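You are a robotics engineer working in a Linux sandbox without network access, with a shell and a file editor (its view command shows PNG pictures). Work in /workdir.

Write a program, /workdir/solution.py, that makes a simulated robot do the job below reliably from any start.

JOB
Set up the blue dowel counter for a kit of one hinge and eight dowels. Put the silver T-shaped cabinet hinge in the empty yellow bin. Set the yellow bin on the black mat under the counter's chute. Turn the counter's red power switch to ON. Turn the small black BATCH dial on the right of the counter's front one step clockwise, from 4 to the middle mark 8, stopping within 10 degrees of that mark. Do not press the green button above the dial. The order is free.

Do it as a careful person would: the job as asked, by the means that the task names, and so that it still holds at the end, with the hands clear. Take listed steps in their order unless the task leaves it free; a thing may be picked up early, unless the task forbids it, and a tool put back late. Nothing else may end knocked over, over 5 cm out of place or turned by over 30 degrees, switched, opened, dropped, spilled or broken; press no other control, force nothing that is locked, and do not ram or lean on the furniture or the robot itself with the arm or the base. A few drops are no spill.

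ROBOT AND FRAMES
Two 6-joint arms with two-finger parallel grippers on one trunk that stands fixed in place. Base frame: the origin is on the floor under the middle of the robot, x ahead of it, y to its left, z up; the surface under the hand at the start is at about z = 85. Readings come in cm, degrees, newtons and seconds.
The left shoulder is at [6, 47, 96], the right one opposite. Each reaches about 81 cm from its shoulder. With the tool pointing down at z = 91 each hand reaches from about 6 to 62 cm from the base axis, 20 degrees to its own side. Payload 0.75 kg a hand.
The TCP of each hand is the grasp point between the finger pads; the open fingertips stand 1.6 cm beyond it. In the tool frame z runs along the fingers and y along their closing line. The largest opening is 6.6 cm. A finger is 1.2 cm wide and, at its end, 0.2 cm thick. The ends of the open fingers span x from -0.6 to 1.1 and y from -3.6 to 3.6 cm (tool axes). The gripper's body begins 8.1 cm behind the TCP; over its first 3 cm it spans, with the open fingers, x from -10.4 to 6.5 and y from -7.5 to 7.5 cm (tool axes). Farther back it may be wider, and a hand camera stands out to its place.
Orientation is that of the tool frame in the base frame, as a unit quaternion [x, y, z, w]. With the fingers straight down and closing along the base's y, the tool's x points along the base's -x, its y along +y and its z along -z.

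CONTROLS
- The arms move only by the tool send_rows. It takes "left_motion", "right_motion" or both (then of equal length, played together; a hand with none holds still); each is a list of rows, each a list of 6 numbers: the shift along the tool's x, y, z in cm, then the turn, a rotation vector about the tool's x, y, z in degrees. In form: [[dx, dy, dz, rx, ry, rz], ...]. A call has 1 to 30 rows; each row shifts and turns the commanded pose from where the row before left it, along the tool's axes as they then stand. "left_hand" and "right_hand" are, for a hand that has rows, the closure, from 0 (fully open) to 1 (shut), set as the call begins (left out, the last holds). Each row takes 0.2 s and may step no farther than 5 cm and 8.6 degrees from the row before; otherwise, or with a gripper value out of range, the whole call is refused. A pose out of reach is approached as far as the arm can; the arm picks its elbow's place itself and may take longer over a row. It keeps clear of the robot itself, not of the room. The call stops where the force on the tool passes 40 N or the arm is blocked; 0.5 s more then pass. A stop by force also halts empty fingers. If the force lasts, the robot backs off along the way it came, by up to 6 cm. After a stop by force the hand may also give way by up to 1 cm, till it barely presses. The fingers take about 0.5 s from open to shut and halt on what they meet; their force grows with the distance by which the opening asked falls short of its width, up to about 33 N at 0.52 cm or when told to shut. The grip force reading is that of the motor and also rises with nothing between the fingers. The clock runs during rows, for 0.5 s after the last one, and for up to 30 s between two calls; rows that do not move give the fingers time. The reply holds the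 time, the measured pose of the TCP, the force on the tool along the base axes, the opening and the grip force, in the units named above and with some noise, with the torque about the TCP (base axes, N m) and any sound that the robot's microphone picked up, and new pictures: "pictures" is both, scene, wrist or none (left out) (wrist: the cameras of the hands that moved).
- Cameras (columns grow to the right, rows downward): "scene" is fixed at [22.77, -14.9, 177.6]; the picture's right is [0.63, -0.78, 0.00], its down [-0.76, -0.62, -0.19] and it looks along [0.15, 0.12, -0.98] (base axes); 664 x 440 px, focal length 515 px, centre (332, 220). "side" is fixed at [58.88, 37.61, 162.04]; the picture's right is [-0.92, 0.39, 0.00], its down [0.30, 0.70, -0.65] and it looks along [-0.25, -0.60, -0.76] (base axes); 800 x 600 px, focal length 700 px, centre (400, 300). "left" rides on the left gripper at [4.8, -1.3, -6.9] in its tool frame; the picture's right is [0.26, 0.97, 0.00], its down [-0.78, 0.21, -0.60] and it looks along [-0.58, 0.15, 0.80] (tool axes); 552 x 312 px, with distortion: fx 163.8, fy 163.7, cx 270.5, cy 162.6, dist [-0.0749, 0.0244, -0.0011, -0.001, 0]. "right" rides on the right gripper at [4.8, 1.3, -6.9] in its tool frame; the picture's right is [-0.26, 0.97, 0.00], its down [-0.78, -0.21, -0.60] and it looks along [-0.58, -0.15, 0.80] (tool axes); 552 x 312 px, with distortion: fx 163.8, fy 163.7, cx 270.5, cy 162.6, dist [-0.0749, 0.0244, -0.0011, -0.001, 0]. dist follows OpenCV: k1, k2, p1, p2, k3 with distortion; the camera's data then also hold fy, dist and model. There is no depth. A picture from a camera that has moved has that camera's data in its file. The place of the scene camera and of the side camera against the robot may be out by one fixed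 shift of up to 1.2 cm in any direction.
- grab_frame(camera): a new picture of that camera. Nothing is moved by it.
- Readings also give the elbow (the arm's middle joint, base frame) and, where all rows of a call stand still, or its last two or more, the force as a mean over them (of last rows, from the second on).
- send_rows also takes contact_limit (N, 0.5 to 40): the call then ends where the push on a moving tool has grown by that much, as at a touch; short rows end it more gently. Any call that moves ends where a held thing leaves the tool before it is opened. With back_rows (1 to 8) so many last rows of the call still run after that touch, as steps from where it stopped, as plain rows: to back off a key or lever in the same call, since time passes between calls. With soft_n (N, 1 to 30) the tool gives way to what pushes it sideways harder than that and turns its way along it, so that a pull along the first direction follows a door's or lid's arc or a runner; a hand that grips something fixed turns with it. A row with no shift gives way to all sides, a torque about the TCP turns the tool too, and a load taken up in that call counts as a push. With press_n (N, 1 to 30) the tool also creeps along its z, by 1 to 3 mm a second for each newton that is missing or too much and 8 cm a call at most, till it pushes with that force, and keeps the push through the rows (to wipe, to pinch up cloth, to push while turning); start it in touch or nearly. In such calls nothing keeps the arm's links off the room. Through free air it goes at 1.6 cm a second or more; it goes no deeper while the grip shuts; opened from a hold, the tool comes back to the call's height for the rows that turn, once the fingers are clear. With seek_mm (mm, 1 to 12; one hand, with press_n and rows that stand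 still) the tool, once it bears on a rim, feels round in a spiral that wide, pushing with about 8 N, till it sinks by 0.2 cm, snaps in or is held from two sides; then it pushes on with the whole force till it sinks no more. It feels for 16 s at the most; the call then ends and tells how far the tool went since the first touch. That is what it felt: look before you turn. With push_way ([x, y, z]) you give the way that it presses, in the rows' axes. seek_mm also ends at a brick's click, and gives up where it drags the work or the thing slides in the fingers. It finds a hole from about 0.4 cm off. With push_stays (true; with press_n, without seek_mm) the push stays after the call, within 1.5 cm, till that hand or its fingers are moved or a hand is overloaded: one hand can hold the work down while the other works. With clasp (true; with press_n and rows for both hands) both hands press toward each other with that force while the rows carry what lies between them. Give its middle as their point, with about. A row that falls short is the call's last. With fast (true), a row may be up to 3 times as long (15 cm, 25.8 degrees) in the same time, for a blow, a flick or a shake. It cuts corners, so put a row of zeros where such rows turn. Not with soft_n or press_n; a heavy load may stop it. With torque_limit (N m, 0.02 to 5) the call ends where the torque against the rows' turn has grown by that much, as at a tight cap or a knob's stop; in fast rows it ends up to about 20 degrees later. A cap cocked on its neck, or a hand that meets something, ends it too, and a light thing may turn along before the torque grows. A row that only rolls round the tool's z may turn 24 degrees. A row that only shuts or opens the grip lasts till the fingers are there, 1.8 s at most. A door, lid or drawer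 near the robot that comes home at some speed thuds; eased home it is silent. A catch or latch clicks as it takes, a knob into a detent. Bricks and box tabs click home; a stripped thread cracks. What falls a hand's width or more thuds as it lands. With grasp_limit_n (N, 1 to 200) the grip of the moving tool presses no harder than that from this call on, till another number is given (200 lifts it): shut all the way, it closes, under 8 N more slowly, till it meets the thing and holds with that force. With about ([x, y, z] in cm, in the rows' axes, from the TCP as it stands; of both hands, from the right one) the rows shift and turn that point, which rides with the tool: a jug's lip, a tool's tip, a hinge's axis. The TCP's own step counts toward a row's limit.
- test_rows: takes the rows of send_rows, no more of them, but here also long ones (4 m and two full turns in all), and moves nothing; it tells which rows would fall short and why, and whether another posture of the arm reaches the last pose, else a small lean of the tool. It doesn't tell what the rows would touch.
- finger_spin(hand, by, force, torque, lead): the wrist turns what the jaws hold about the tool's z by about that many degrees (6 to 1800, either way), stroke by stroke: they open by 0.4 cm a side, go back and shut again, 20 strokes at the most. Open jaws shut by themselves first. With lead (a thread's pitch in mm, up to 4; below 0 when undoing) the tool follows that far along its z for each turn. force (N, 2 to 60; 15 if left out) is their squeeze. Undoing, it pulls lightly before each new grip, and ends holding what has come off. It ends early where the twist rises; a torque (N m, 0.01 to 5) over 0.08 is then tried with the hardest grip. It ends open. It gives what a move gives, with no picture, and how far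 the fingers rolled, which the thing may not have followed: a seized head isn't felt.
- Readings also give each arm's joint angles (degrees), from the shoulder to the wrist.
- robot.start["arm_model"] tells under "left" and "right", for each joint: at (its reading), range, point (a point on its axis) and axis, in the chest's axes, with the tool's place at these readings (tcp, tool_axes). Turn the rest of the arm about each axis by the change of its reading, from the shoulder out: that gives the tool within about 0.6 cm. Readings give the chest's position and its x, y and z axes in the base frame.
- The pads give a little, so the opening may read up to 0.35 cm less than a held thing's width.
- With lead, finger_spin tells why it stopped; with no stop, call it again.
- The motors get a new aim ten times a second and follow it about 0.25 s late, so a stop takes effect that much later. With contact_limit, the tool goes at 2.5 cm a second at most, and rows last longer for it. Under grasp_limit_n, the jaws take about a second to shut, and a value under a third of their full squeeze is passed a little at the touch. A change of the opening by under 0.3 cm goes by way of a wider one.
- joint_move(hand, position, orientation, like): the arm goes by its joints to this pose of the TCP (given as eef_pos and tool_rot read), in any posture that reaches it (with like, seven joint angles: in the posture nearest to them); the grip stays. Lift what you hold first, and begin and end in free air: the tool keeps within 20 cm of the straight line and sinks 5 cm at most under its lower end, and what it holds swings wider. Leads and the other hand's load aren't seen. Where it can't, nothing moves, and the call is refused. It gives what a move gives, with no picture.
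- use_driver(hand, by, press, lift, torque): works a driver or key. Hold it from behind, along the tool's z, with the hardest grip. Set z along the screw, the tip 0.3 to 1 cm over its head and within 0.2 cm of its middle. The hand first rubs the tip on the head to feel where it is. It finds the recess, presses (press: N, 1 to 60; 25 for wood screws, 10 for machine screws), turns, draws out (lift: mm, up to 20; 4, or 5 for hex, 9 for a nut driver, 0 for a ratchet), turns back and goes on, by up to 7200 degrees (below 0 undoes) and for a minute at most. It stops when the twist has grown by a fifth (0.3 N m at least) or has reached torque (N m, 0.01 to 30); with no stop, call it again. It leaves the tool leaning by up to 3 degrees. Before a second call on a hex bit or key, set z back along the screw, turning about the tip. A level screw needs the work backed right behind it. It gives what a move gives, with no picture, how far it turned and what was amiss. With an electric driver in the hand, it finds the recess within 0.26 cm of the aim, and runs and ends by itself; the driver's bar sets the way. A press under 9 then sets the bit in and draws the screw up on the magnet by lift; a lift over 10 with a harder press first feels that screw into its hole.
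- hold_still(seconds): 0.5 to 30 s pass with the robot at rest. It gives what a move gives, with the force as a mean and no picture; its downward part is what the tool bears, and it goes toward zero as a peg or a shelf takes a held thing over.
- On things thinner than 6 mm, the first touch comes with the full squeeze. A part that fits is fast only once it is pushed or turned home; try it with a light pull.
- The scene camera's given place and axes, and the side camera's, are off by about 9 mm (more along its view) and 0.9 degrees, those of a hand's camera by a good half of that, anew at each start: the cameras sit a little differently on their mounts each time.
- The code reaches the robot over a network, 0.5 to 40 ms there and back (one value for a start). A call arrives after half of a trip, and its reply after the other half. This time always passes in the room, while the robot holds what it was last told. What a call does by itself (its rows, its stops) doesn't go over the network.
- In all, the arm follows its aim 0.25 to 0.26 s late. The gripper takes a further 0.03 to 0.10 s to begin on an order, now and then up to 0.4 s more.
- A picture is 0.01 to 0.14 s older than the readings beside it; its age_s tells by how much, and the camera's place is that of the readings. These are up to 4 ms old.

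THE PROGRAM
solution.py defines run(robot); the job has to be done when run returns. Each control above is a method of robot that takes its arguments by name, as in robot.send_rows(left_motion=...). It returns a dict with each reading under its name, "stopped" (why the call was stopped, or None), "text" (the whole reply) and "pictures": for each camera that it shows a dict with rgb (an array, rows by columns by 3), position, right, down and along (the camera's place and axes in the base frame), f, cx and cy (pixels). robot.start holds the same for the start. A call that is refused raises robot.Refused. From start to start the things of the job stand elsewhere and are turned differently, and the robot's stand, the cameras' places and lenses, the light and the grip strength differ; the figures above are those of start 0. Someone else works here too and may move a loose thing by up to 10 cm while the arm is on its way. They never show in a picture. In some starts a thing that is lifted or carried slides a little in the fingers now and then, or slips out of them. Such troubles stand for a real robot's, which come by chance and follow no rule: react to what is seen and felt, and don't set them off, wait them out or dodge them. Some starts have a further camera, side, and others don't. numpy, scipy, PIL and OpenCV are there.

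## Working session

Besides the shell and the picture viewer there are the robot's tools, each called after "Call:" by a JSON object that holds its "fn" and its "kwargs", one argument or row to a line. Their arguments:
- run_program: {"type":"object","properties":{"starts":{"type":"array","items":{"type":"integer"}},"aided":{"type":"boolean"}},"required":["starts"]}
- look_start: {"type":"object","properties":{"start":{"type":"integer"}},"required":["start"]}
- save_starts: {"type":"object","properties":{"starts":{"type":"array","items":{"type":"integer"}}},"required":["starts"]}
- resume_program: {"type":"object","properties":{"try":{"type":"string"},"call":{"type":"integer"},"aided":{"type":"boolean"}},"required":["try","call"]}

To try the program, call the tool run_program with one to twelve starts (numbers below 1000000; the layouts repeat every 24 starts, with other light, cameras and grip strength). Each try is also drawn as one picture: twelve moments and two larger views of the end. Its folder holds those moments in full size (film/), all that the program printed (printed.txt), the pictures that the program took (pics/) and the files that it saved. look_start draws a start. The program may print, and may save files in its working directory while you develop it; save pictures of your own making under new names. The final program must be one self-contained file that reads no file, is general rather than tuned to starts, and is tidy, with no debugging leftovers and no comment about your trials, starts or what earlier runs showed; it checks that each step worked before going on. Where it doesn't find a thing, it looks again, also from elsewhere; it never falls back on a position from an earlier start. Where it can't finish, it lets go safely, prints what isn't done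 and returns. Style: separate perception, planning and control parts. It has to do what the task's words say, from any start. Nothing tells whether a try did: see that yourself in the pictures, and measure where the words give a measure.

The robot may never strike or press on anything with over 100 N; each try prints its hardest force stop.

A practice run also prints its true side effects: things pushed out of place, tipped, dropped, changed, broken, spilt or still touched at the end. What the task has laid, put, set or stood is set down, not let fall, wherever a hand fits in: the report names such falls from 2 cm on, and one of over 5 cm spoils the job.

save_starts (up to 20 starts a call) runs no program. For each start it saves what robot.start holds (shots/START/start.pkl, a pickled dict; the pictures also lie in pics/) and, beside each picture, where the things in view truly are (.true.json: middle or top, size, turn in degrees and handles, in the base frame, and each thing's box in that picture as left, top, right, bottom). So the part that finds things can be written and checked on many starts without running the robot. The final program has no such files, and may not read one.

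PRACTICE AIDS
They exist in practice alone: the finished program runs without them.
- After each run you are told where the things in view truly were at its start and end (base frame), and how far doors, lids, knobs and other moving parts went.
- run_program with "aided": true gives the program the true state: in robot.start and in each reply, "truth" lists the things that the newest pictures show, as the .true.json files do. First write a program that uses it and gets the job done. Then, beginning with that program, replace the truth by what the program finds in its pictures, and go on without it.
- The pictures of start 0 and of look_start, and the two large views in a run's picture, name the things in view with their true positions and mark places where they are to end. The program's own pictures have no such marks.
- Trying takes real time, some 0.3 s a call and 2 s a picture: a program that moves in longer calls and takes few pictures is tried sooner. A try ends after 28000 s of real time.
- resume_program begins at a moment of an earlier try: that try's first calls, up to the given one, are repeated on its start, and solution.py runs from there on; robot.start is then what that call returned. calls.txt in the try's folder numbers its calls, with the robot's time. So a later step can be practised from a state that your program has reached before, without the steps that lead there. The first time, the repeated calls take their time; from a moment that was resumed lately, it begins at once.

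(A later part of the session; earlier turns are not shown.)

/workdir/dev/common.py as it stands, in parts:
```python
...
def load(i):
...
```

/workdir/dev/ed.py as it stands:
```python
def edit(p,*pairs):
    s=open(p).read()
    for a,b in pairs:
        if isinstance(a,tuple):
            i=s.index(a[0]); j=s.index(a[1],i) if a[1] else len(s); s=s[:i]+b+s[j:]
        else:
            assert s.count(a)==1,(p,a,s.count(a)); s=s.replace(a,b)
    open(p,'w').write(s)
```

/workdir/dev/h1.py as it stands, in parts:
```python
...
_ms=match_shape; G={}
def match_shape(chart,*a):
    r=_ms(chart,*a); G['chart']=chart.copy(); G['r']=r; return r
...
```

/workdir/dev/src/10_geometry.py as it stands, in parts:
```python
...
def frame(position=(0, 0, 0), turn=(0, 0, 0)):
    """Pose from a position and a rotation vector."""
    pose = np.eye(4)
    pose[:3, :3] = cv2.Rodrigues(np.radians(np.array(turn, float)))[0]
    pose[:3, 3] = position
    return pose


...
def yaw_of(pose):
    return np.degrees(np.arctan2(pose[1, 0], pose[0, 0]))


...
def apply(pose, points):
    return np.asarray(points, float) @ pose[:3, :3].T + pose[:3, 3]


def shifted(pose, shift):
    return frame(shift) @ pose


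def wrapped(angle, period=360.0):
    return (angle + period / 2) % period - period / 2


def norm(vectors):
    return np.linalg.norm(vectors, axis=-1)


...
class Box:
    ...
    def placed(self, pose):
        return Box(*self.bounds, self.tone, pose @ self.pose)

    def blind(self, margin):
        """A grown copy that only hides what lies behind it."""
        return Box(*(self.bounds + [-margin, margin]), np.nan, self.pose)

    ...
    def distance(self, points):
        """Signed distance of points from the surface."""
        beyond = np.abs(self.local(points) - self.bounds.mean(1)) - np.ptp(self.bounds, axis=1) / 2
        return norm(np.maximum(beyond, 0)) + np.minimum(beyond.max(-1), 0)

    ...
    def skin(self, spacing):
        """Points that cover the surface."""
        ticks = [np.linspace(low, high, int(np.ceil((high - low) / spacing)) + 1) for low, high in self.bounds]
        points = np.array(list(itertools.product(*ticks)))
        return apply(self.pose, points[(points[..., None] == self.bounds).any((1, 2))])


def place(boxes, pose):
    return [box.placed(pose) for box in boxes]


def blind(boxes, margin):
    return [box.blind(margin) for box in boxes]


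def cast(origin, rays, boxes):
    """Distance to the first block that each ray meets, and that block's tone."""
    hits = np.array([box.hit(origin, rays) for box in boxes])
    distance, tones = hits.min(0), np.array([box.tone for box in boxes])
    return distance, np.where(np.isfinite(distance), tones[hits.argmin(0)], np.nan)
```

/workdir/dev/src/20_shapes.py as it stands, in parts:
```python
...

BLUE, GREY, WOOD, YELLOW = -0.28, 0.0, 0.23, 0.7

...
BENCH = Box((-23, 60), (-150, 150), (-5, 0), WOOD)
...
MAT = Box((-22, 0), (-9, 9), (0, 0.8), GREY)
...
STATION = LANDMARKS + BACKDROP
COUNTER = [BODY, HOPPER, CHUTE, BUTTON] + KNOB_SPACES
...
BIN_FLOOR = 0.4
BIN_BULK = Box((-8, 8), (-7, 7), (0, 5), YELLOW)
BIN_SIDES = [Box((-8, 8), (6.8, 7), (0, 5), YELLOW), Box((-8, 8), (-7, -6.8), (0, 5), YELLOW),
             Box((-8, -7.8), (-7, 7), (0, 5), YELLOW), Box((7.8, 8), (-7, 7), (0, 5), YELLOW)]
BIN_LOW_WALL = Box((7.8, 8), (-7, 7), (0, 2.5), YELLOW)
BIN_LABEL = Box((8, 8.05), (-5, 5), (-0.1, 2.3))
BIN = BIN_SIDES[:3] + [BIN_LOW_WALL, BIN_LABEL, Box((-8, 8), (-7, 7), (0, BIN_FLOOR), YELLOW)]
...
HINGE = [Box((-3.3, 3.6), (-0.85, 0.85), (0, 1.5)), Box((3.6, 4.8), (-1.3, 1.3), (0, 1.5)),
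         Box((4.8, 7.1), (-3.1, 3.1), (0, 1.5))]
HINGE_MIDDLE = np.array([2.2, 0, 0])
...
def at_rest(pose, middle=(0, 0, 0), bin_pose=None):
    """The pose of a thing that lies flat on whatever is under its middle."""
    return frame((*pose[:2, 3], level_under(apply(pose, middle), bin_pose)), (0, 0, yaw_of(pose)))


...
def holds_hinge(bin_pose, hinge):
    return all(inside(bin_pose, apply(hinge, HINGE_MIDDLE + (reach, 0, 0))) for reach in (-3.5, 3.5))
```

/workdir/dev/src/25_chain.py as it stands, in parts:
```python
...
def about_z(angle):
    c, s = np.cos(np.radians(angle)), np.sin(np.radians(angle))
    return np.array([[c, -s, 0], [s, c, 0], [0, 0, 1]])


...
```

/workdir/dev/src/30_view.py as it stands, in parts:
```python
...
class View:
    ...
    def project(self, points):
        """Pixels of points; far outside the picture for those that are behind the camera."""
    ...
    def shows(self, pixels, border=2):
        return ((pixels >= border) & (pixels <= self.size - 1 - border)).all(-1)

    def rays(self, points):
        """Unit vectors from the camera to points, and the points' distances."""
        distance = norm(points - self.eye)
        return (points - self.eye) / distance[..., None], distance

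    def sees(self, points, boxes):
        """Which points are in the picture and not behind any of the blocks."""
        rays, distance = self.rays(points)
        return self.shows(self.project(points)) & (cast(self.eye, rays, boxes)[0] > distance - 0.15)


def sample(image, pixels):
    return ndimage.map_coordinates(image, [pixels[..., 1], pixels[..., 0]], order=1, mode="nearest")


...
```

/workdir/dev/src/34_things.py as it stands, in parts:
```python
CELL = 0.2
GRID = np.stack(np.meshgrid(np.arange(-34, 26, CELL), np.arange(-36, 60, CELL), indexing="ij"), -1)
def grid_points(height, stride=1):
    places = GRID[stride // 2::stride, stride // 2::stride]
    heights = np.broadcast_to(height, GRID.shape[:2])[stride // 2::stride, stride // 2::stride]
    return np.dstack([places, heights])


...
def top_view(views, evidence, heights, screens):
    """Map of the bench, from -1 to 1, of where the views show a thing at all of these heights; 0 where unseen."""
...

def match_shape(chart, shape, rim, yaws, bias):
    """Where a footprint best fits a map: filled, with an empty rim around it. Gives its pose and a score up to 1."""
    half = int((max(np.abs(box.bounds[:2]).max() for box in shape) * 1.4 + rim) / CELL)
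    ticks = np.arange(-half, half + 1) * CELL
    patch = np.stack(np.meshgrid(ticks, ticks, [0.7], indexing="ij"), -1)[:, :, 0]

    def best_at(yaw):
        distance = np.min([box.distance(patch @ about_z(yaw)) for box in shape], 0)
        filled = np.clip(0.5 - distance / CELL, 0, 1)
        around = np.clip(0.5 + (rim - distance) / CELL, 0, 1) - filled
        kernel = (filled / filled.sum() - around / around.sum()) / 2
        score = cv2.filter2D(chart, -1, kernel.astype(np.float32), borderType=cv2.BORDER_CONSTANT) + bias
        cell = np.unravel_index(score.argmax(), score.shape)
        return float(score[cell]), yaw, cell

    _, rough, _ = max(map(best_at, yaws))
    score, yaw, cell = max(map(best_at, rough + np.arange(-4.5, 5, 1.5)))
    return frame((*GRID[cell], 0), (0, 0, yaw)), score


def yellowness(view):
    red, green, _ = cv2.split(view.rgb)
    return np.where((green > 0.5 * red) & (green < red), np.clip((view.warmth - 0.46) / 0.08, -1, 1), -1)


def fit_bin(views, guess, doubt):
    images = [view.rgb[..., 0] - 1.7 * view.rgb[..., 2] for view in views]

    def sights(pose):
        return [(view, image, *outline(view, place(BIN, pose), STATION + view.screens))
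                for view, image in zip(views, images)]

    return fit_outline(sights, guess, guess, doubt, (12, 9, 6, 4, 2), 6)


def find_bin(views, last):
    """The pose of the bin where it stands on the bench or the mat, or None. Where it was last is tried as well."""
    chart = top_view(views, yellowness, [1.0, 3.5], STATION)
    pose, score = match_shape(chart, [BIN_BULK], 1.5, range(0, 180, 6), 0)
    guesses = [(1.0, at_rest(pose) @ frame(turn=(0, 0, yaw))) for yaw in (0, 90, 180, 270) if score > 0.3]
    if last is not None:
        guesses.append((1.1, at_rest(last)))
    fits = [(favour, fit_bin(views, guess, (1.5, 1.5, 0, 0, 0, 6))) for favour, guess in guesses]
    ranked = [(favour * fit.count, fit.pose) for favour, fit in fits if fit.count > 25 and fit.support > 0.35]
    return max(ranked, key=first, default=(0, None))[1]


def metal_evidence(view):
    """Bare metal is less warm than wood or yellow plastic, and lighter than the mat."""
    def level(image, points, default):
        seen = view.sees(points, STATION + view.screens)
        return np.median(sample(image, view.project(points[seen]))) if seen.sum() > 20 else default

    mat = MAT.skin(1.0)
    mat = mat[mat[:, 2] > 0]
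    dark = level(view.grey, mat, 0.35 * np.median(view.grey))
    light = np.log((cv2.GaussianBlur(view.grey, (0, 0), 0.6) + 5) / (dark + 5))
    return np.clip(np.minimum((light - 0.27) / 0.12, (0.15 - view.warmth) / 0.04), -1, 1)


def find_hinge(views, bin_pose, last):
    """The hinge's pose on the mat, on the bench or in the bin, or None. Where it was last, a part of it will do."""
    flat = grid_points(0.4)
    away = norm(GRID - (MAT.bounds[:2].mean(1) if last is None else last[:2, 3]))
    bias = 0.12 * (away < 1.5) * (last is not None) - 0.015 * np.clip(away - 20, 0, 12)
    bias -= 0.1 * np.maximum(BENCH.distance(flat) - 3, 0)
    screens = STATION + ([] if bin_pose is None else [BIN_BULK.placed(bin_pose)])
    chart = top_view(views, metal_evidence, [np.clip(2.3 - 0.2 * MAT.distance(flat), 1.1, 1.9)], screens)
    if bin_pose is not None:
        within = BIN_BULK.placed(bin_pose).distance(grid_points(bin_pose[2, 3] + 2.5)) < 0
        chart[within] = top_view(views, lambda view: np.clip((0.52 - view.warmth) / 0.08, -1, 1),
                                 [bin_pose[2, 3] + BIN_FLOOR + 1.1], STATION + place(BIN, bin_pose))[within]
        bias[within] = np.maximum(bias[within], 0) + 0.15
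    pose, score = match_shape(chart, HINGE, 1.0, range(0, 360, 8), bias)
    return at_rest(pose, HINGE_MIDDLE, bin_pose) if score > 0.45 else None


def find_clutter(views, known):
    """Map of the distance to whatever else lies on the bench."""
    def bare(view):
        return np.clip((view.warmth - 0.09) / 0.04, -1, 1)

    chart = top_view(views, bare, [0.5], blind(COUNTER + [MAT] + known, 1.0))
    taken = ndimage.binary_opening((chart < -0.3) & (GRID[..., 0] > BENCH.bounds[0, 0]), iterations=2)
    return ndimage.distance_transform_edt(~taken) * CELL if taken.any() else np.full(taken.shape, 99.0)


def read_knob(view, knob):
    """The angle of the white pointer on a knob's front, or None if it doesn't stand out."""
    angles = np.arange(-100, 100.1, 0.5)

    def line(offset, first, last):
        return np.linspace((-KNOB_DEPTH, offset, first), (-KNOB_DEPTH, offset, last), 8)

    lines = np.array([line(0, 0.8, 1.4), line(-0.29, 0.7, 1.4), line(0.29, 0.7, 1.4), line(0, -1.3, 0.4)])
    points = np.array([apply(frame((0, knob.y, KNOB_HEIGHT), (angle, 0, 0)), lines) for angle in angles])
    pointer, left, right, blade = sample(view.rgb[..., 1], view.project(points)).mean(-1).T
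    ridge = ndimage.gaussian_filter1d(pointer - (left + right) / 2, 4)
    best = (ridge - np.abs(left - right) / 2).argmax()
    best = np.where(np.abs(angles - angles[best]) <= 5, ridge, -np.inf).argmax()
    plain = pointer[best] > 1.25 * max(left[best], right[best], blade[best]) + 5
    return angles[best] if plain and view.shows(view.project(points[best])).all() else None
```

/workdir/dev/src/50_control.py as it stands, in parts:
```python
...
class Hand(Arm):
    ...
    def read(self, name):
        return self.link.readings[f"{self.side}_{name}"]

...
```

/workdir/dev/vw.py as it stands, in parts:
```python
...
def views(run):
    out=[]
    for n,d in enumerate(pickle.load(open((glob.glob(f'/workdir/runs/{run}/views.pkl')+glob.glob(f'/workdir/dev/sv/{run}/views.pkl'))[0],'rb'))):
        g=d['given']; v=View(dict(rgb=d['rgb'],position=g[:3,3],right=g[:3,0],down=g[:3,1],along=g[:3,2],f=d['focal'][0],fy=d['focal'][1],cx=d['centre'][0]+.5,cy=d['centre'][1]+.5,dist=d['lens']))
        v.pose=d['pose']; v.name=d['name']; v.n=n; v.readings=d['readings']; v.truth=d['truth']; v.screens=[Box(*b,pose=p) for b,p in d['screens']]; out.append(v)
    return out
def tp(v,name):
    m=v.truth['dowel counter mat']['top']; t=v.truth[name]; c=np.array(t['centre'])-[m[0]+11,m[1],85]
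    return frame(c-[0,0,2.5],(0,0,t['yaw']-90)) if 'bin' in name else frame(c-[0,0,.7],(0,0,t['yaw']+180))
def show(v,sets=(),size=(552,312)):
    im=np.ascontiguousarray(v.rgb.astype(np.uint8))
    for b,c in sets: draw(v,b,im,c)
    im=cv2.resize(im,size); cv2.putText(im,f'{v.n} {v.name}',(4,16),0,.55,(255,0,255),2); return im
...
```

View /workdir/dev/m0.jpg

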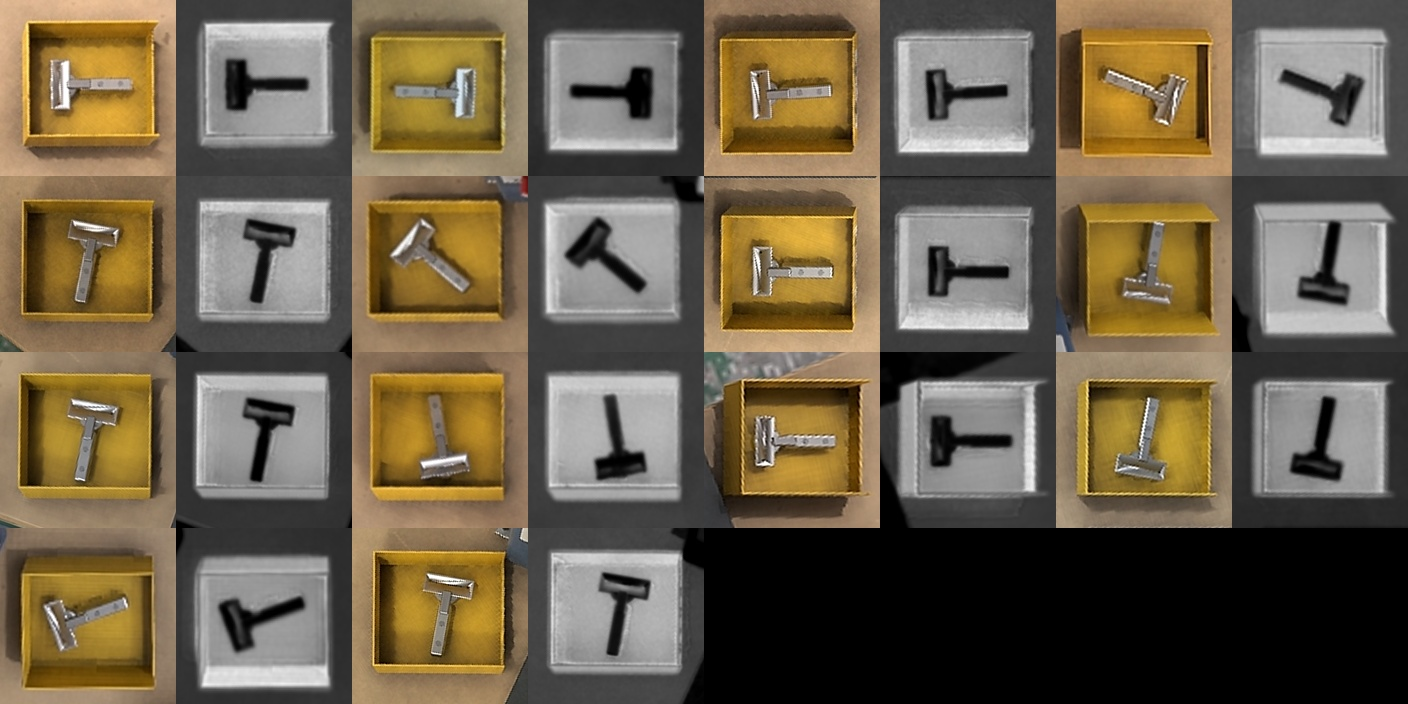

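```bash
cd /workdir/dev && export OMP_NUM_THREADS=1 OPENBLAS_NUM_THREADS=1 && python - <<'E'
from ed import edit
edit('src/20_shapes.py',('-0.28, 0.0, 0.23, 0.7','-0.28, 0.0, 0.21, 0.56'))
edit('src/34_things.py',
(('def yellowness(','def fit_bin('),'''def plain_warmth(view):
    """The picture's warmth less its colour cast, which the bench and the mat tell."""
    points = grid_points(0.0, 10).reshape(-1, 3)
    tones = cast(view.eye, view.rays(points)[0], STATION + view.screens)[1]
    pixels = view.project(points)
    excess = (sample(view.warmth, pixels) - tones)[view.shows(pixels) & np.isin(tones, (GREY, WOOD))]
    excess = excess[np.abs(excess) < 0.13]
    return view.warmth - (np.median(excess) if len(excess) > 15 else 0)


def yellowness(view):
    red, green, _ = cv2.split(view.rgb)
    warm = np.clip((plain_warmth(view) - (WOOD + YELLOW) / 2) / 0.08, -1, 1)
    return np.where((green > 0.5 * red) & (green < 1.1 * red), warm, -1)


'''),
('''    def level(image, points, default):
        seen = view.sees(points, STATION + view.screens)
        return np.median(sample(image, view.project(points[seen]))) if seen.sum() > 20 else default

    mat = MAT.skin(1.0)
    mat = mat[mat[:, 2] > 0]
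    dark = level(view.grey, mat, 0.35 * np.median(view.grey))
''','''    warmth, mat = plain_warmth(view), MAT.skin(1.0)
    pixels = view.project(mat[view.sees(mat, STATION + view.screens)])
    greys = sample(view.grey, pixels)[sample(warmth, pixels) < WOOD / 2]
    dark = np.percentile(greys, 40) if len(greys) > 60 else 0.35 * np.median(view.grey)
'''),
('(0.15 - view.warmth) / 0.04','(0.12 - warmth) / 0.04'),
('''Bare metal is less warm than wood or yellow plastic, and lighter than the mat.''','''Bare metal is less warm than wood and lighter than the mat.'''),
(('def find_hinge(','def read_knob('),'''def find_hinge(views, bin_pose, last):
    """The hinge's pose on the mat, on the bench or in the bin, or None. Where it was last, a part of it will do."""
    flat = grid_points(0.4)
    away = norm(GRID - (MAT.bounds[:2].mean(1) if last is None else last[:2, 3]))
    bias = 0.08 * (away < 1.5) * (last is not None) - 0.015 * np.clip(away - 20, 0, 12)
    bias -= 0.1 * np.maximum(BENCH.distance(flat) - 3, 0)
    screens = blind(COUNTER, 0.4)
    chart = top_view(views, metal_evidence, [np.clip(2.3 - 0.2 * MAT.distance(flat), 1.1, 1.9)],
                     screens + ([] if bin_pose is None else [BIN_BULK.blind(0.3).placed(bin_pose)]))
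    if bin_pose is not None:
        within = BIN_BULK.placed(bin_pose).distance(grid_points(bin_pose[2, 3] + 2.5)) < -0.3
        chart[within] = top_view(views, lambda view: -yellowness(view), [bin_pose[2, 3] + BIN_FLOOR + 1.1],
                                 screens + place(BIN_SIDES, bin_pose))[within]
    pose, score = match_shape(chart, HINGE, 1.0, range(0, 360, 8), bias)
    return at_rest(pose, HINGE_MIDDLE, bin_pose) if score > 0.45 else None


def find_clutter(views, known):
    """Map of the distance to whatever else lies on the bench."""
    def bare(view):
        return np.clip((plain_warmth(view) - WOOD / 2) / 0.04, -1, 1)

    chart = top_view(views, bare, [0.5], blind(COUNTER + [MAT] + known, 1.0))
    taken = ndimage.binary_opening((chart < -0.3) & (GRID[..., 0] > BENCH.bounds[0, 0]), iterations=2)
    return ndimage.distance_transform_edt(~taken) * CELL if taken.any() else np.full(taken.shape, 99.0)


'''))
E
cat > ev.py <<'E'
# perception on all recorded surveys: python ev.py part [bin|hinge] [glob]
from h1 import *
import re
def groups(pat='00[789]*'):
    out=[]
    for r in sorted(glob.glob('../runs/'+pat)):
        prev=None
        L=open(r+'/dev.txt').read().splitlines()
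        for k,l in enumerate(L):
            m=re.match(r'  bin (\[[\d, ]*\]) .* true (.*) \S+s',l)
            if m:
                ns=eval(m[1]); key=(len(ns),m[2],L[k+1].split('true')[-1][:-5])
                if key!=prev or 'look' in L[k-1]: out.append((os.path.basename(r),ns,L[k+1].startswith('  hinge')))
                prev=key
    return out
if __name__=='__main__':
    Gs=groups(*sys.argv[3:])+[(f's{i}',n,True) for i in range(40) for n in([0],[0,1]) if len(sys.argv)<4]
    runs=sorted({g[0] for g in Gs})[int(sys.argv[1])::2]; R=[]
    for run in runs:
        V=views(run)
        for _,ns,hh in [g for g in Gs if g[0]==run]:
            if max(ns)>=len(V): continue
            vs=[V[n] for n in ns]; tb,th=tp(vs[-1],'counting bin'),tp(vs[-1],'cup hinge'); w=any(v.name in('left','right') for v in vs)
            if sys.argv[2]=='bin':
                b=find_bin(vs,None); e=(99,0) if b is None else (norm(b[:2,3]-tb[:2,3]),abs(wrapped(yaw_of(b)-yaw_of(tb))))
                R.append((run,ns,w,*e,G['r'][1]))
            elif hh:
                h=find_hinge(vs,at_rest(tb),None if not holds_hinge(tb,th) else shifted(th,(4,0,0))); p,sc=G['r']; ch=G['chart']
                e=(norm(apply(p,HINGE_MIDDLE)[:2]-apply(th,HINGE_MIDDLE)[:2]),abs(wrapped(yaw_of(p)-yaw_of(th))))
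                away=norm(GRID-th[:2,3]); p2,s2=_ms(ch,HINGE,1.0,range(0,360,8),-9.*(away<9)-0.015*np.clip(away-20,0,12)-0.1*np.maximum(BENCH.distance(grid_points(.4))-3,0))
                R.append((run,ns,w,*e,sc,s2,holds_hinge(tb,th),p2[:2,3].round(0)))
    pickle.dump(R,open(f'ev{sys.argv[1]}.pkl','wb'))
E
cat > evs.py <<'E'
import pickle,sys,numpy as np
R=pickle.load(open('ev0.pkl','rb'))+pickle.load(open('ev1.pkl','rb')); pc=lambda x:np.percentile(x,[0,2,10,50,90,98,100]).round(2)
if sys.argv[1]=='hinge':
  for w in(0,1):
    for ib in(0,1):
        S=[r for r in R if r[2]==w and r[7]==ib]; print('wrist',w,'inbin',ib,len(S),'err',pc([r[3] for r in S])[3:],'sc',pc([r[5] for r in S])[:4],'2nd',pc([r[6] for r in S])[3:])
  for r in R:
    if r[3]>1 or r[4]>8 or r[5]<.42 or r[6]>.4: print(r[0],r[1],np.round(r[3:7],2),r[7],r[8])
else:
  for w in(0,1):
    S=[r for r in R if r[2]==w]; print('wrist',w,len(S),'err',pc([r[3] for r in S])[3:],'flipped',np.mean([r[4]>150 for r in S]).round(2),'sc',pc([r[5] for r in S])[:4])
  for r in R:
    if r[3]>.9 or 5<r[4]<175: print(r[0],r[1],np.round(r[3:],2))
E
time (python ev.py 0 hinge & python ev.py 1 hinge; wait); python evs.py hinge
```

```text
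Traceback (most recent call last):
  File "/workdir/dev/ev.py", line 30, in <module>
    away=norm(GRID-th[:2,3]); p2,s2=_ms(ch,HINGE,1.0,range(0,360,8),-9.*(away<9)-0.015*np.clip(away-20,0,12)-0.1*np.maximum(BENCH.distance(grid_points(.4))-3,0))
                                    ^^^
NameError: name '_ms' is not defined
Traceback (most recent call last):
  File "/workdir/dev/ev.py", line 30, in <module>
    away=norm(GRID-th[:2,3]); p2,s2=_ms(ch,HINGE,1.0,range(0,360,8),-9.*(away<9)-0.015*np.clip(away-20,0,12)-0.1*np.maximum(BENCH.distance(grid_points(.4))-3,0))
                                    ^^^
NameError: name '_ms' is not defined

real	0m1.679s
user	0m2.429s
sys	0m0.652s
Traceback (most recent call last):
  File "/workdir/dev/evs.py", line 2, in <module>
    R=pickle.load(open('ev0.pkl','rb'))+pickle.load(open('ev1.pkl','rb')); pc=lambda x:np.percentile(x,[0,2,10,50,90,98,100]).round(2)
                  ~~~~^^^^^^^^^^^^^^^^
FileNotFoundError: [Errno 2] No such file or directory: 'ev0.pkl'
```

```bash
cd /workdir/dev && export OMP_NUM_THREADS=1 OPENBLAS_NUM_THREADS=1 && sed -i 's/_ms\b/ms0/g' h1.py ev.py && time (python ev.py 0 hinge & python ev.py 1 hinge; wait); python evs.py hinge; (python ev.py 0 bin & python ev.py 1 bin; wait); python evs.py bin
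```

```text
wrist 0 inbin 0 105 err [ 0.29  0.44 41.27 62.82] sc [0.24 0.29 0.48 0.72] 2nd [0.37 0.41 0.45 0.51]
wrist 0 inbin 1 31 err [ 0.22  0.45  7.79 10.33] sc [0.49 0.51 0.68 0.81] 2nd [0.41 0.43 0.48 0.52]
wrist 1 inbin 0 63 err [0.21 0.36 2.46 5.28] sc [0.5  0.5  0.59 0.7 ] 2nd [0.36 0.41 0.43 0.48]
wrist 1 inbin 1 35 err [0.28 0.45 0.52 0.55] sc [0.61 0.62 0.69 0.81] 2nd [0.4  0.44 0.49 0.52]
007_start0 [30, 31] [0.38 0.5  0.81 0.46] True [-10.  47.]
007_start0 [32, 33, 34] [0.38 0.5  0.81 0.48] True [-10.  47.]
007_start0 [35, 36, 37] [0.5  1.   0.83 0.48] True [-10.  47.]
007_start0 [38, 39] [0.2  0.   0.83 0.42] True [-17.   4.]
007_start20 [55, 56] [0.45 1.5  0.83 0.43] True [-5.  5.]
008_start50 [19] [0.29 0.5  0.82 0.42] True [-9. 29.]
008_start50 [25, 26] [0.29 0.5  0.81 0.43] True [-9. 30.]
008_start50 [27, 28] [0.12 1.   0.85 0.42] True [-9. 29.]
008_start50 [29] [0.14 0.   0.84 0.41] True [-14.  27.]
008_start50 [30, 31] [0.14 0.   0.82 0.41] True [-14.  27.]
008_start50 [32, 33] [0.14 0.   0.81 0.4 ] True [-14.  27.]
008_start54 [39, 40] [0.08 0.5  0.65 0.41] False [-6.  4.]
008_start54 [62] [  6.1  179.5    0.52   0.43] True [-21.   6.]
008_start58 [20, 21] [ 3.07 21.5   0.53  0.35] False [-26.  17.]
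008_start58 [37, 38] [0.2  1.   0.63 0.41] False [-26.  -5.]
008_start58 [41] [0.13 0.5  0.85 0.42] True [-8. 27.]
008_start58 [42, 43] [0.13 0.5  0.83 0.42] True [-8. 27.]
008_start58 [44, 45] [0.13 0.5  0.85 0.42] True [-8. 27.]
008_start66 [15, 16] [ 5.28 79.    0.59  0.39] False [-17.  -6.]
008_start66 [25, 26] [0.09 2.   0.71 0.48] False [-15.  -8.]
008_start66 [30, 31] [0.19 1.5  0.68 0.4 ] True [-17.  12.]
008_start70 [31] [0.42 0.   0.81 0.43] True [-10.  47.]
008_start70 [32, 33] [0.38 1.5  0.81 0.43] True [-18.  47.]
008_start70 [34, 35] [0.38 1.5  0.81 0.42] True [-1. 33.]
008_start70 [36] [0.42 0.   0.82 0.43] True [-10.  47.]
008_start70 [37, 38] [0.39 1.5  0.82 0.44] True [-18.  47.]
008_start70 [41] [ 10.33 105.     0.49   0.43] True [-21.   5.]
s0 [0, 1] [0.13 1.   0.79 0.41] False [-21.  14.]
s10 [0] [0.32 0.   0.81 0.41] False [-12.  -8.]
s10 [0, 1] [0.15 1.5  0.81 0.42] False [-22.  12.]
s12 [0] [42.26 46.5   0.32  0.32] False [-10.  47.]
s2 [0] [30.92 55.    0.29  0.26] False [22. 40.]
s21 [0] [0.22 0.   0.69 0.4 ] False [-26.   2.]
s21 [0, 1] [0.17 1.5  0.82 0.41] False [-23. -11.]
s23 [0, 1] [0.41 1.   0.72 0.41] False [-21.  -2.]
s25 [0] [0.22 0.   0.81 0.43] False [-21.   1.]
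s25 [0, 1] [0.22 0.   0.83 0.41] False [-21.   1.]
s27 [0, 1] [0.23 0.5  0.81 0.42] False [-9. 11.]
s34 [0] [0.42 1.5  0.69 0.45] False [-22.  -2.]
s34 [0, 1] [0.29 1.5  0.76 0.4 ] False [-22.  12.]
s36 [0, 1] [0.33 0.5  0.72 0.44] False [-21.  -3.]
s38 [0] [1.09 1.5  0.39 0.31] False [21. 47.]
s8 [0] [ 42.17 130.     0.28   0.28] False [-11.  46.]
007_start1 [16, 17, 18] [0.21 0.5  0.82 0.41] False [-21.  -4.]
007_start1 [43, 44, 45] [0.35 0.5  0.82 0.42] True [-10.  47.]
007_start1 [46, 47, 48] [0.35 0.5  0.84 0.42] True [-16.  31.]
007_start1 [49, 50] [0.21 1.5  0.81 0.43] True [-21.  -2.]
007_start5 [30, 31] [0.12 1.   0.82 0.41] True [ 2. 37.]
007_start5 [32, 33, 34] [0.34 0.5  0.77 0.45] True [ 2. 37.]
007_start5 [35, 36, 37] [0.51 1.   0.79 0.4 ] True [-3. 40.]
007_start5 [38, 39] [0.15 1.5  0.82 0.4 ] True [-15.   6.]
008_start51 [15, 16] [0.12 0.5  0.75 0.43] False [-7.  6.]
008_start51 [31] [0.2  0.   0.77 0.41] True [-1. 27.]
008_start56 [24] [0.37 2.   0.79 0.52] True [-10.  47.]
008_start56 [25, 26] [0.12 1.   0.78 0.41] True [-1. 32.]
008_start56 [27, 28] [0.16 0.5  0.76 0.52] True [-10.  47.]
008_start62 [3] [0.3  0.   0.83 0.41] False [-25.  10.]
008_start62 [18, 19] [0.36 0.   0.72 0.44] False [-25.  11.]
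008_start62 [20, 21] [0.1  0.   0.7  0.42] False [-25.  17.]
008_start62 [24] [0.22 1.   0.82 0.41] True [-14.  30.]
008_start62 [29] [0.28 0.   0.83 0.4 ] True [-13.   9.]
008_start71 [19] [0.3  0.   0.83 0.4 ] False [-22. -33.]
008_start71 [22, 23] [0.3 0.  0.8 0.4] False [-22. -33.]
008_start71 [41, 42] [0.12 1.   0.79 0.41] True [-5. 27.]
008_start71 [43] [0.22 0.   0.86 0.42] True [-17.  27.]
008_start71 [44, 45] [0.22 0.   0.85 0.41] True [-17.  27.]
s1 [0, 1] [0.21 0.5  0.83 0.51] False [-21.  -2.]
s13 [0] [ 25.7  117.     0.33   0.37] False [-13. -27.]
s17 [0, 1] [0.2  0.   0.77 0.41] False [-12.  15.]
s19 [0] [0.28 0.5  0.81 0.41] False [-21. -12.]
s22 [0, 1] [0.27 2.5  0.71 0.41] False [-20.   4.]
s24 [0] [12.54 77.5   0.3   0.3 ] False [-16.  -4.]
s24 [0, 1] [0.28 1.   0.77 0.41] False [-21.  14.]
s26 [0] [0.29 0.5  0.38 0.29] False [21. 47.]
s31 [0] [ 20.73 113.     0.24   0.24] False [-11.  22.]
s35 [0, 1] [0.22 0.5  0.77 0.48] False [-21.  -5.]
s39 [0] [ 62.82 127.     0.31   0.31] False [21. 47.]
s5 [0, 1] [0.07 1.   0.65 0.4 ] False [-12.  15.]
s7 [0] [0.39 0.5  0.81 0.41] False [-15.  -7.]
s9 [0] [13.87 43.5   0.33  0.36] False [-16. -27.]
wrist 0 136 err [ 0.32  1.1  34.4  99.  ] flipped 0.41 sc [0.24 0.3  0.5  0.72]
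wrist 1 121 err [ 0.3  1.2 99.  99. ] flipped 0.53 sc [0.24 0.27 0.46 0.68]
007_start0 [27, 28, 29] [ 1.52 90.59  0.45]
007_start20 [4, 5] [ 1.7  90.75  0.69]
007_start20 [28, 29] [ 1.67 90.61  0.69]
008_start50 [17, 18] [99.    0.    0.27]
008_start54 [22] [  1.1  179.96   0.85]
008_start54 [23, 24] [  1.11 179.8    0.74]
008_start54 [31] [  1.09 179.81   0.86]
008_start54 [36] [  1.1  179.78   0.86]
008_start54 [37, 38] [  1.08 179.63   0.85]
008_start54 [39, 40] [  1.08 179.73   0.86]
008_start54 [41, 42] [  1.09 179.07   0.81]
008_start54 [43, 44] [  1.09 179.21   0.82]
008_start54 [45] [  1.11 179.84   0.86]
008_start54 [48, 49] [  1.14 179.69   0.81]
008_start54 [50] [  1.11 179.84   0.86]
008_start54 [51, 52] [  1.07 179.77   0.85]
008_start54 [53, 54] [  1.07 179.48   0.85]
008_start54 [55, 56] [99.    0.    0.29]
008_start54 [57] [  1.13 179.91   0.67]
008_start54 [58, 59] [  1.2  179.85   0.53]
008_start54 [60, 61] [  3.1  179.41   0.51]
008_start58 [39, 40] [99.    0.    0.27]
008_start66 [15, 16] [ 1.08 89.12  0.88]
008_start66 [25, 26] [  1.46 178.88   0.33]
008_start66 [30, 31] [1.26 0.11 0.6 ]
s16 [0] [ 1.3  89.77  0.56]
s21 [0, 1] [ 1.55 90.49  0.75]
s34 [0] [99.    0.    0.28]
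s36 [0] [99.    0.    0.24]
s4 [0, 1] [0.94 0.51 0.75]
007_start5 [32, 33, 34] [  4.62 179.6    0.54]
008_start51 [29, 30] [99.    0.    0.32]
008_start56 [22, 23] [ 0.41 89.66  0.37]
008_start56 [24] [ 1.05 89.64  0.56]
008_start56 [25, 26] [ 1.04 88.83  0.49]
008_start62 [22, 23] [99.    0.    0.25]
008_start62 [27, 28] [ 2.8  90.37  0.52]
008_start71 [36, 37] [99.    0.    0.24]
s17 [0] [ 0.82 90.03  0.37]
s20 [0, 1] [ 1.67 90.35  0.68]
s28 [0] [99.    0.    0.26]
s33 [0] [ 6.71 90.77  0.31]
s33 [0, 1] [ 1.32 90.84  0.7 ]
s35 [0] [ 0.96 89.6   0.33]
real	1m53.637s
user	3m24.896s
sys	0m2.639s
```

```bash
cd /workdir/dev && export OMP_NUM_THREADS=1 OPENBLAS_NUM_THREADS=1 && cat > h3.py <<'E'
from vw import *
C=[]
for run in [os.path.basename(r) for r in sorted(glob.glob('../runs/00[78]*'))]:
    for v in views(run)[6:]:
        if v.name not in('left','right') or not v.screens: continue
        b=tp(v,'counting bin'); P=apply(b,[(8.1,y,z) for y in(-7,-3,0,3,7) for z in(0.1,2.5)])
        if v.sees(P,STATION+v.screens+[BIN_BULK.placed(b)]).all():
            u=v.project(P); C.append((norm(u[4]-u[5])*norm(u[0]-u[-2])**.5,run,v,b))
C.sort(key=lambda c:-c[0]); ims=[];seen=set()
for _,run,v,b in C:
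    if run in seen or len(seen)>3: continue
    seen.add(run)
    Y,Z=np.meshgrid(np.linspace(-9,9,540),np.linspace(6,-1,210)); px=v.project(apply(b,np.dstack([8+0*Y,Y,Z]))).astype(np.float32)
    im=cv2.remap(v.rgb.astype(np.uint8),px[...,0],px[...,1],cv2.INTER_CUBIC)
    for y in range(-7,8): im[-8:,int((y+9)*30)]=(255,0,255)
    for z in range(0,6): im[int((6-z)*30),:10]=(255,0,255)
    ims+=[im,show(v,[(place(BIN,b),(255,0,255))],(372,210))]
cv2.imwrite('m0.jpg',np.vstack([np.hstack(ims[k:k+2]) for k in range(0,len(ims),2)])[...,::-1])
E
python h3.py
```

```text
(no output)
```

View /workdir/dev/m0.jpg

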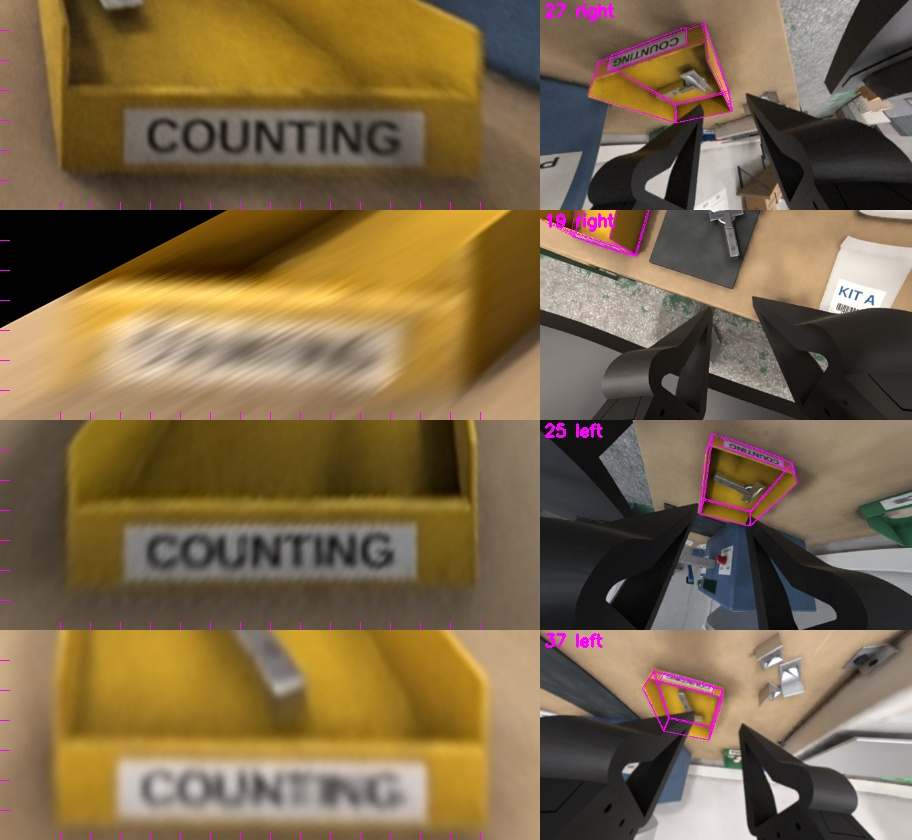

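```bash
cd /workdir/dev && export OMP_NUM_THREADS=1 OPENBLAS_NUM_THREADS=1 && python - <<'E'
from ed import edit
edit('src/20_shapes.py',('(0, 2.5), YELLOW','(0, 2.75), YELLOW'))
edit('src/34_things.py',
(('def match_shape(','def plain_warmth('),'''def match_shape(chart, shape, rim, yaws, bias):
    """Where a footprint best fits a map: filled, with an empty rim around it. Gives its pose and a score up to 1.

    What is seen to speak against a pose counts more than what speaks for it.
    """
    half = int((max(np.abs(box.bounds[:2]).max() for box in shape) * 1.4 + rim) / CELL)
    ticks = np.arange(-half, half + 1) * CELL
    patch = np.stack(np.meshgrid(ticks, ticks, [0.7], indexing="ij"), -1)[:, :, 0]
    present, absent = np.minimum(chart, 1.8 * chart), np.minimum(-chart, -1.4 * chart)

    def mean_over(values, area):
        return cv2.filter2D(values, -1, (area / area.sum()).astype(np.float32), borderType=cv2.BORDER_CONSTANT)

    def best_at(yaw):
        distance = np.min([box.distance(patch @ about_z(yaw)) for box in shape], 0)
        filled = np.clip(0.5 - distance / CELL, 0, 1)
        around = np.clip(0.5 + (rim - distance) / CELL, 0, 1) - filled
        score = (mean_over(present, filled) + mean_over(absent, around)) / 2 + bias
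        cell = np.unravel_index(score.argmax(), score.shape)
        return float(score[cell]), yaw, cell

    _, rough, _ = max(map(best_at, yaws))
    score, yaw, cell = max(map(best_at, rough + np.arange(-4.5, 5, 1.5)))
    return frame((*GRID[cell], 0), (0, 0, yaw)), score


'''),
(('def find_bin(','def metal_evidence('),'''def bin_cover(views, pose):
    """By how many square cm the pictures are more yellow than not where they should show the bin at this pose."""
    ticks = np.arange(-13, 13, 0.3)
    points = apply(pose @ frame(turn=(0, 0, 23)), list(itertools.product(ticks, ticks, [2.5])))
    cover = 0.0
    for view in views:
        rays, _ = view.rays(points)
        distance, tones = cast(view.eye, rays, place(BIN, pose))
        surface = view.eye + rays[tones == YELLOW] * distance[tones == YELLOW, None]
        surface = surface[view.sees(surface, COUNTER + view.screens)]
        cover += 0.3 ** 2 * sample(yellowness(view), view.project(surface)).sum()
    return cover


def find_bin(views, last):
    """The pose of the bin where it stands on the bench or the mat, or None. Where it was last is tried as well."""
    chart = top_view(views, yellowness, [1.0, 3.5], STATION)
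    pose, score = match_shape(chart, [BIN_BULK], 1.5, range(0, 180, 6), 0)
    guesses = [(1.0, at_rest(pose) @ frame(turn=(0, 0, yaw))) for yaw in (0, 90, 180, 270) if score > 0.3]
    if last is not None:
        guesses.append((1.01, at_rest(last)))
    fits = [(favour, fit_bin(views, guess, (1.5, 1.5, 0, 0, 0, 6))) for favour, guess in guesses]
    cover, pose = max(((favour * bin_cover(views, fit.pose), fit.pose) for favour, fit in fits
                       if fit.count > 25 and fit.support > 0.3), key=first, default=(0, None))
    return pose if cover > 50 else None


'''))
E
time (python ev.py 0 hinge & python ev.py 1 hinge; wait); sed -i 's/r\[6\]>.4:/r[6]>.36:/' evs.py; python evs.py hinge; time (python ev.py 0 bin & python ev.py 1 bin; wait); python evs.py bin
```

```text
wrist 0 inbin 0 105 err [ 0.29  0.43 15.27 62.82] sc [0.16 0.2  0.45 0.68] 2nd [0.23 0.3  0.37 0.43]
wrist 0 inbin 1 31 err [0.22 0.42 2.79 6.1 ] sc [0.42 0.43 0.66 0.79] 2nd [0.27 0.31 0.35 0.38]
wrist 1 inbin 0 63 err [0.21 0.36 2.46 5.28] sc [0.43 0.45 0.5  0.66] 2nd [0.23 0.3  0.36 0.4 ]
wrist 1 inbin 1 35 err [0.28 0.45 0.52 0.55] sc [0.6  0.61 0.66 0.79] 2nd [0.27 0.34 0.36 0.39]
008_start54 [39, 40] [0.08 0.5  0.62 0.36] False [-6.  4.]
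008_start54 [62] [  6.1  179.5    0.42   0.28] True [-21.   6.]
008_start58 [20, 21] [ 3.07 21.5   0.44  0.28] False [-26.  17.]
008_start66 [15, 16] [ 5.28 79.    0.5   0.24] False [-25.  -6.]
s12 [0] [10.61 64.    0.2   0.22] False [-26.  21.]
s2 [0] [ 5.96 50.5   0.21  0.17] False [-23.   2.]
s34 [0] [0.14 0.   0.65 0.37] False [-15.  -7.]
s34 [0, 1] [0.14 0.   0.73 0.37] False [-15.  -6.]
s38 [0] [0.3  0.   0.38 0.19] False [21. 47.]
s8 [0] [15.38 91.    0.19  0.19] False [-22.  -6.]
008_start56 [24] [0.37 2.   0.78 0.38] True [-10.  47.]
008_start56 [27, 28] [0.16 0.5  0.72 0.39] True [-10.  47.]
008_start62 [18, 19] [0.1  0.   0.68 0.4 ] False [-25.  11.]
008_start62 [20, 21] [0.1  0.   0.66 0.36] False [-25.  17.]
s1 [0, 1] [0.21 0.5  0.79 0.43] False [-21.  -2.]
s13 [0] [ 25.42 109.     0.22   0.23] False [-13. -27.]
s24 [0] [0.31 0.5  0.26 0.25] False [-20.  -0.]
s26 [0] [0.29 0.5  0.34 0.17] False [-7. -4.]
s31 [0] [ 7.11 56.5   0.16  0.16] False [-21.  -8.]
s35 [0, 1] [0.22 0.5  0.74 0.37] False [-21.  -5.]
s39 [0] [ 62.82 127.     0.2    0.2 ] False [21. 47.]
s9 [0] [13.98 45.    0.25  0.25] False [-26.   5.]
wrist 0 136 err [ 0.28  0.82 99.   99.  ] flipped 0.17 sc [0.22 0.27 0.41 0.68]
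wrist 1 121 err [ 0.27  1.26 99.   99.  ] flipped 0.1 sc [0.2  0.21 0.37 0.64]
008_start50 [17, 18] [99.   0.   0.2]
008_start54 [22] [1.08 0.1  0.84]
008_start54 [23, 24] [1.09 0.15 0.73]
008_start54 [25, 26] [ 1.34 90.04  0.64]
008_start54 [31] [1.07 0.4  0.84]
008_start54 [36] [1.07 0.41 0.84]
008_start54 [37, 38] [1.07 0.16 0.83]
008_start54 [41, 42] [1.09 0.53 0.8 ]
008_start54 [43, 44] [1.09 0.62 0.8 ]
008_start54 [45] [  1.1  179.86   0.84]
008_start54 [48, 49] [1.09 0.47 0.79]
008_start54 [50] [1.07 0.41 0.84]
008_start54 [51, 52] [1.07 0.3  0.84]
008_start54 [53, 54] [1.07 0.5  0.83]
008_start54 [55, 56] [99.   0.   0.2]
008_start54 [57] [1.11 0.32 0.59]
008_start54 [58, 59] [1.13 0.07 0.45]
008_start54 [60, 61] [ 1.38 90.62  0.42]
008_start58 [39, 40] [99.    0.    0.22]
008_start66 [25, 26] [ 1.21 88.77  0.31]
008_start66 [30, 31] [1.26 0.39 0.51]
008_start70 [29, 30] [99.    0.    0.25]
s34 [0] [99.    0.    0.26]
s36 [0] [99.    0.    0.22]
s4 [0] [ 1.26 90.24  0.41]
007_start5 [32, 33, 34] [  4.62 179.63   0.44]
008_start51 [29, 30] [99.   0.   0.2]
008_start56 [22, 23] [99.    0.    0.23]
008_start62 [22, 23] [99.    0.    0.24]
008_start62 [27, 28] [ 2.8  90.37  0.39]
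008_start71 [36, 37] [99.    0.    0.22]
s17 [0] [ 0.82 90.03  0.35]
s28 [0] [99.    0.    0.25]
s33 [0] [99.    0.    0.27]
real	2m42.718s
user	4m54.873s
sys	0m2.187s

real	2m39.326s
user	4m50.467s
sys	0m1.441s
```

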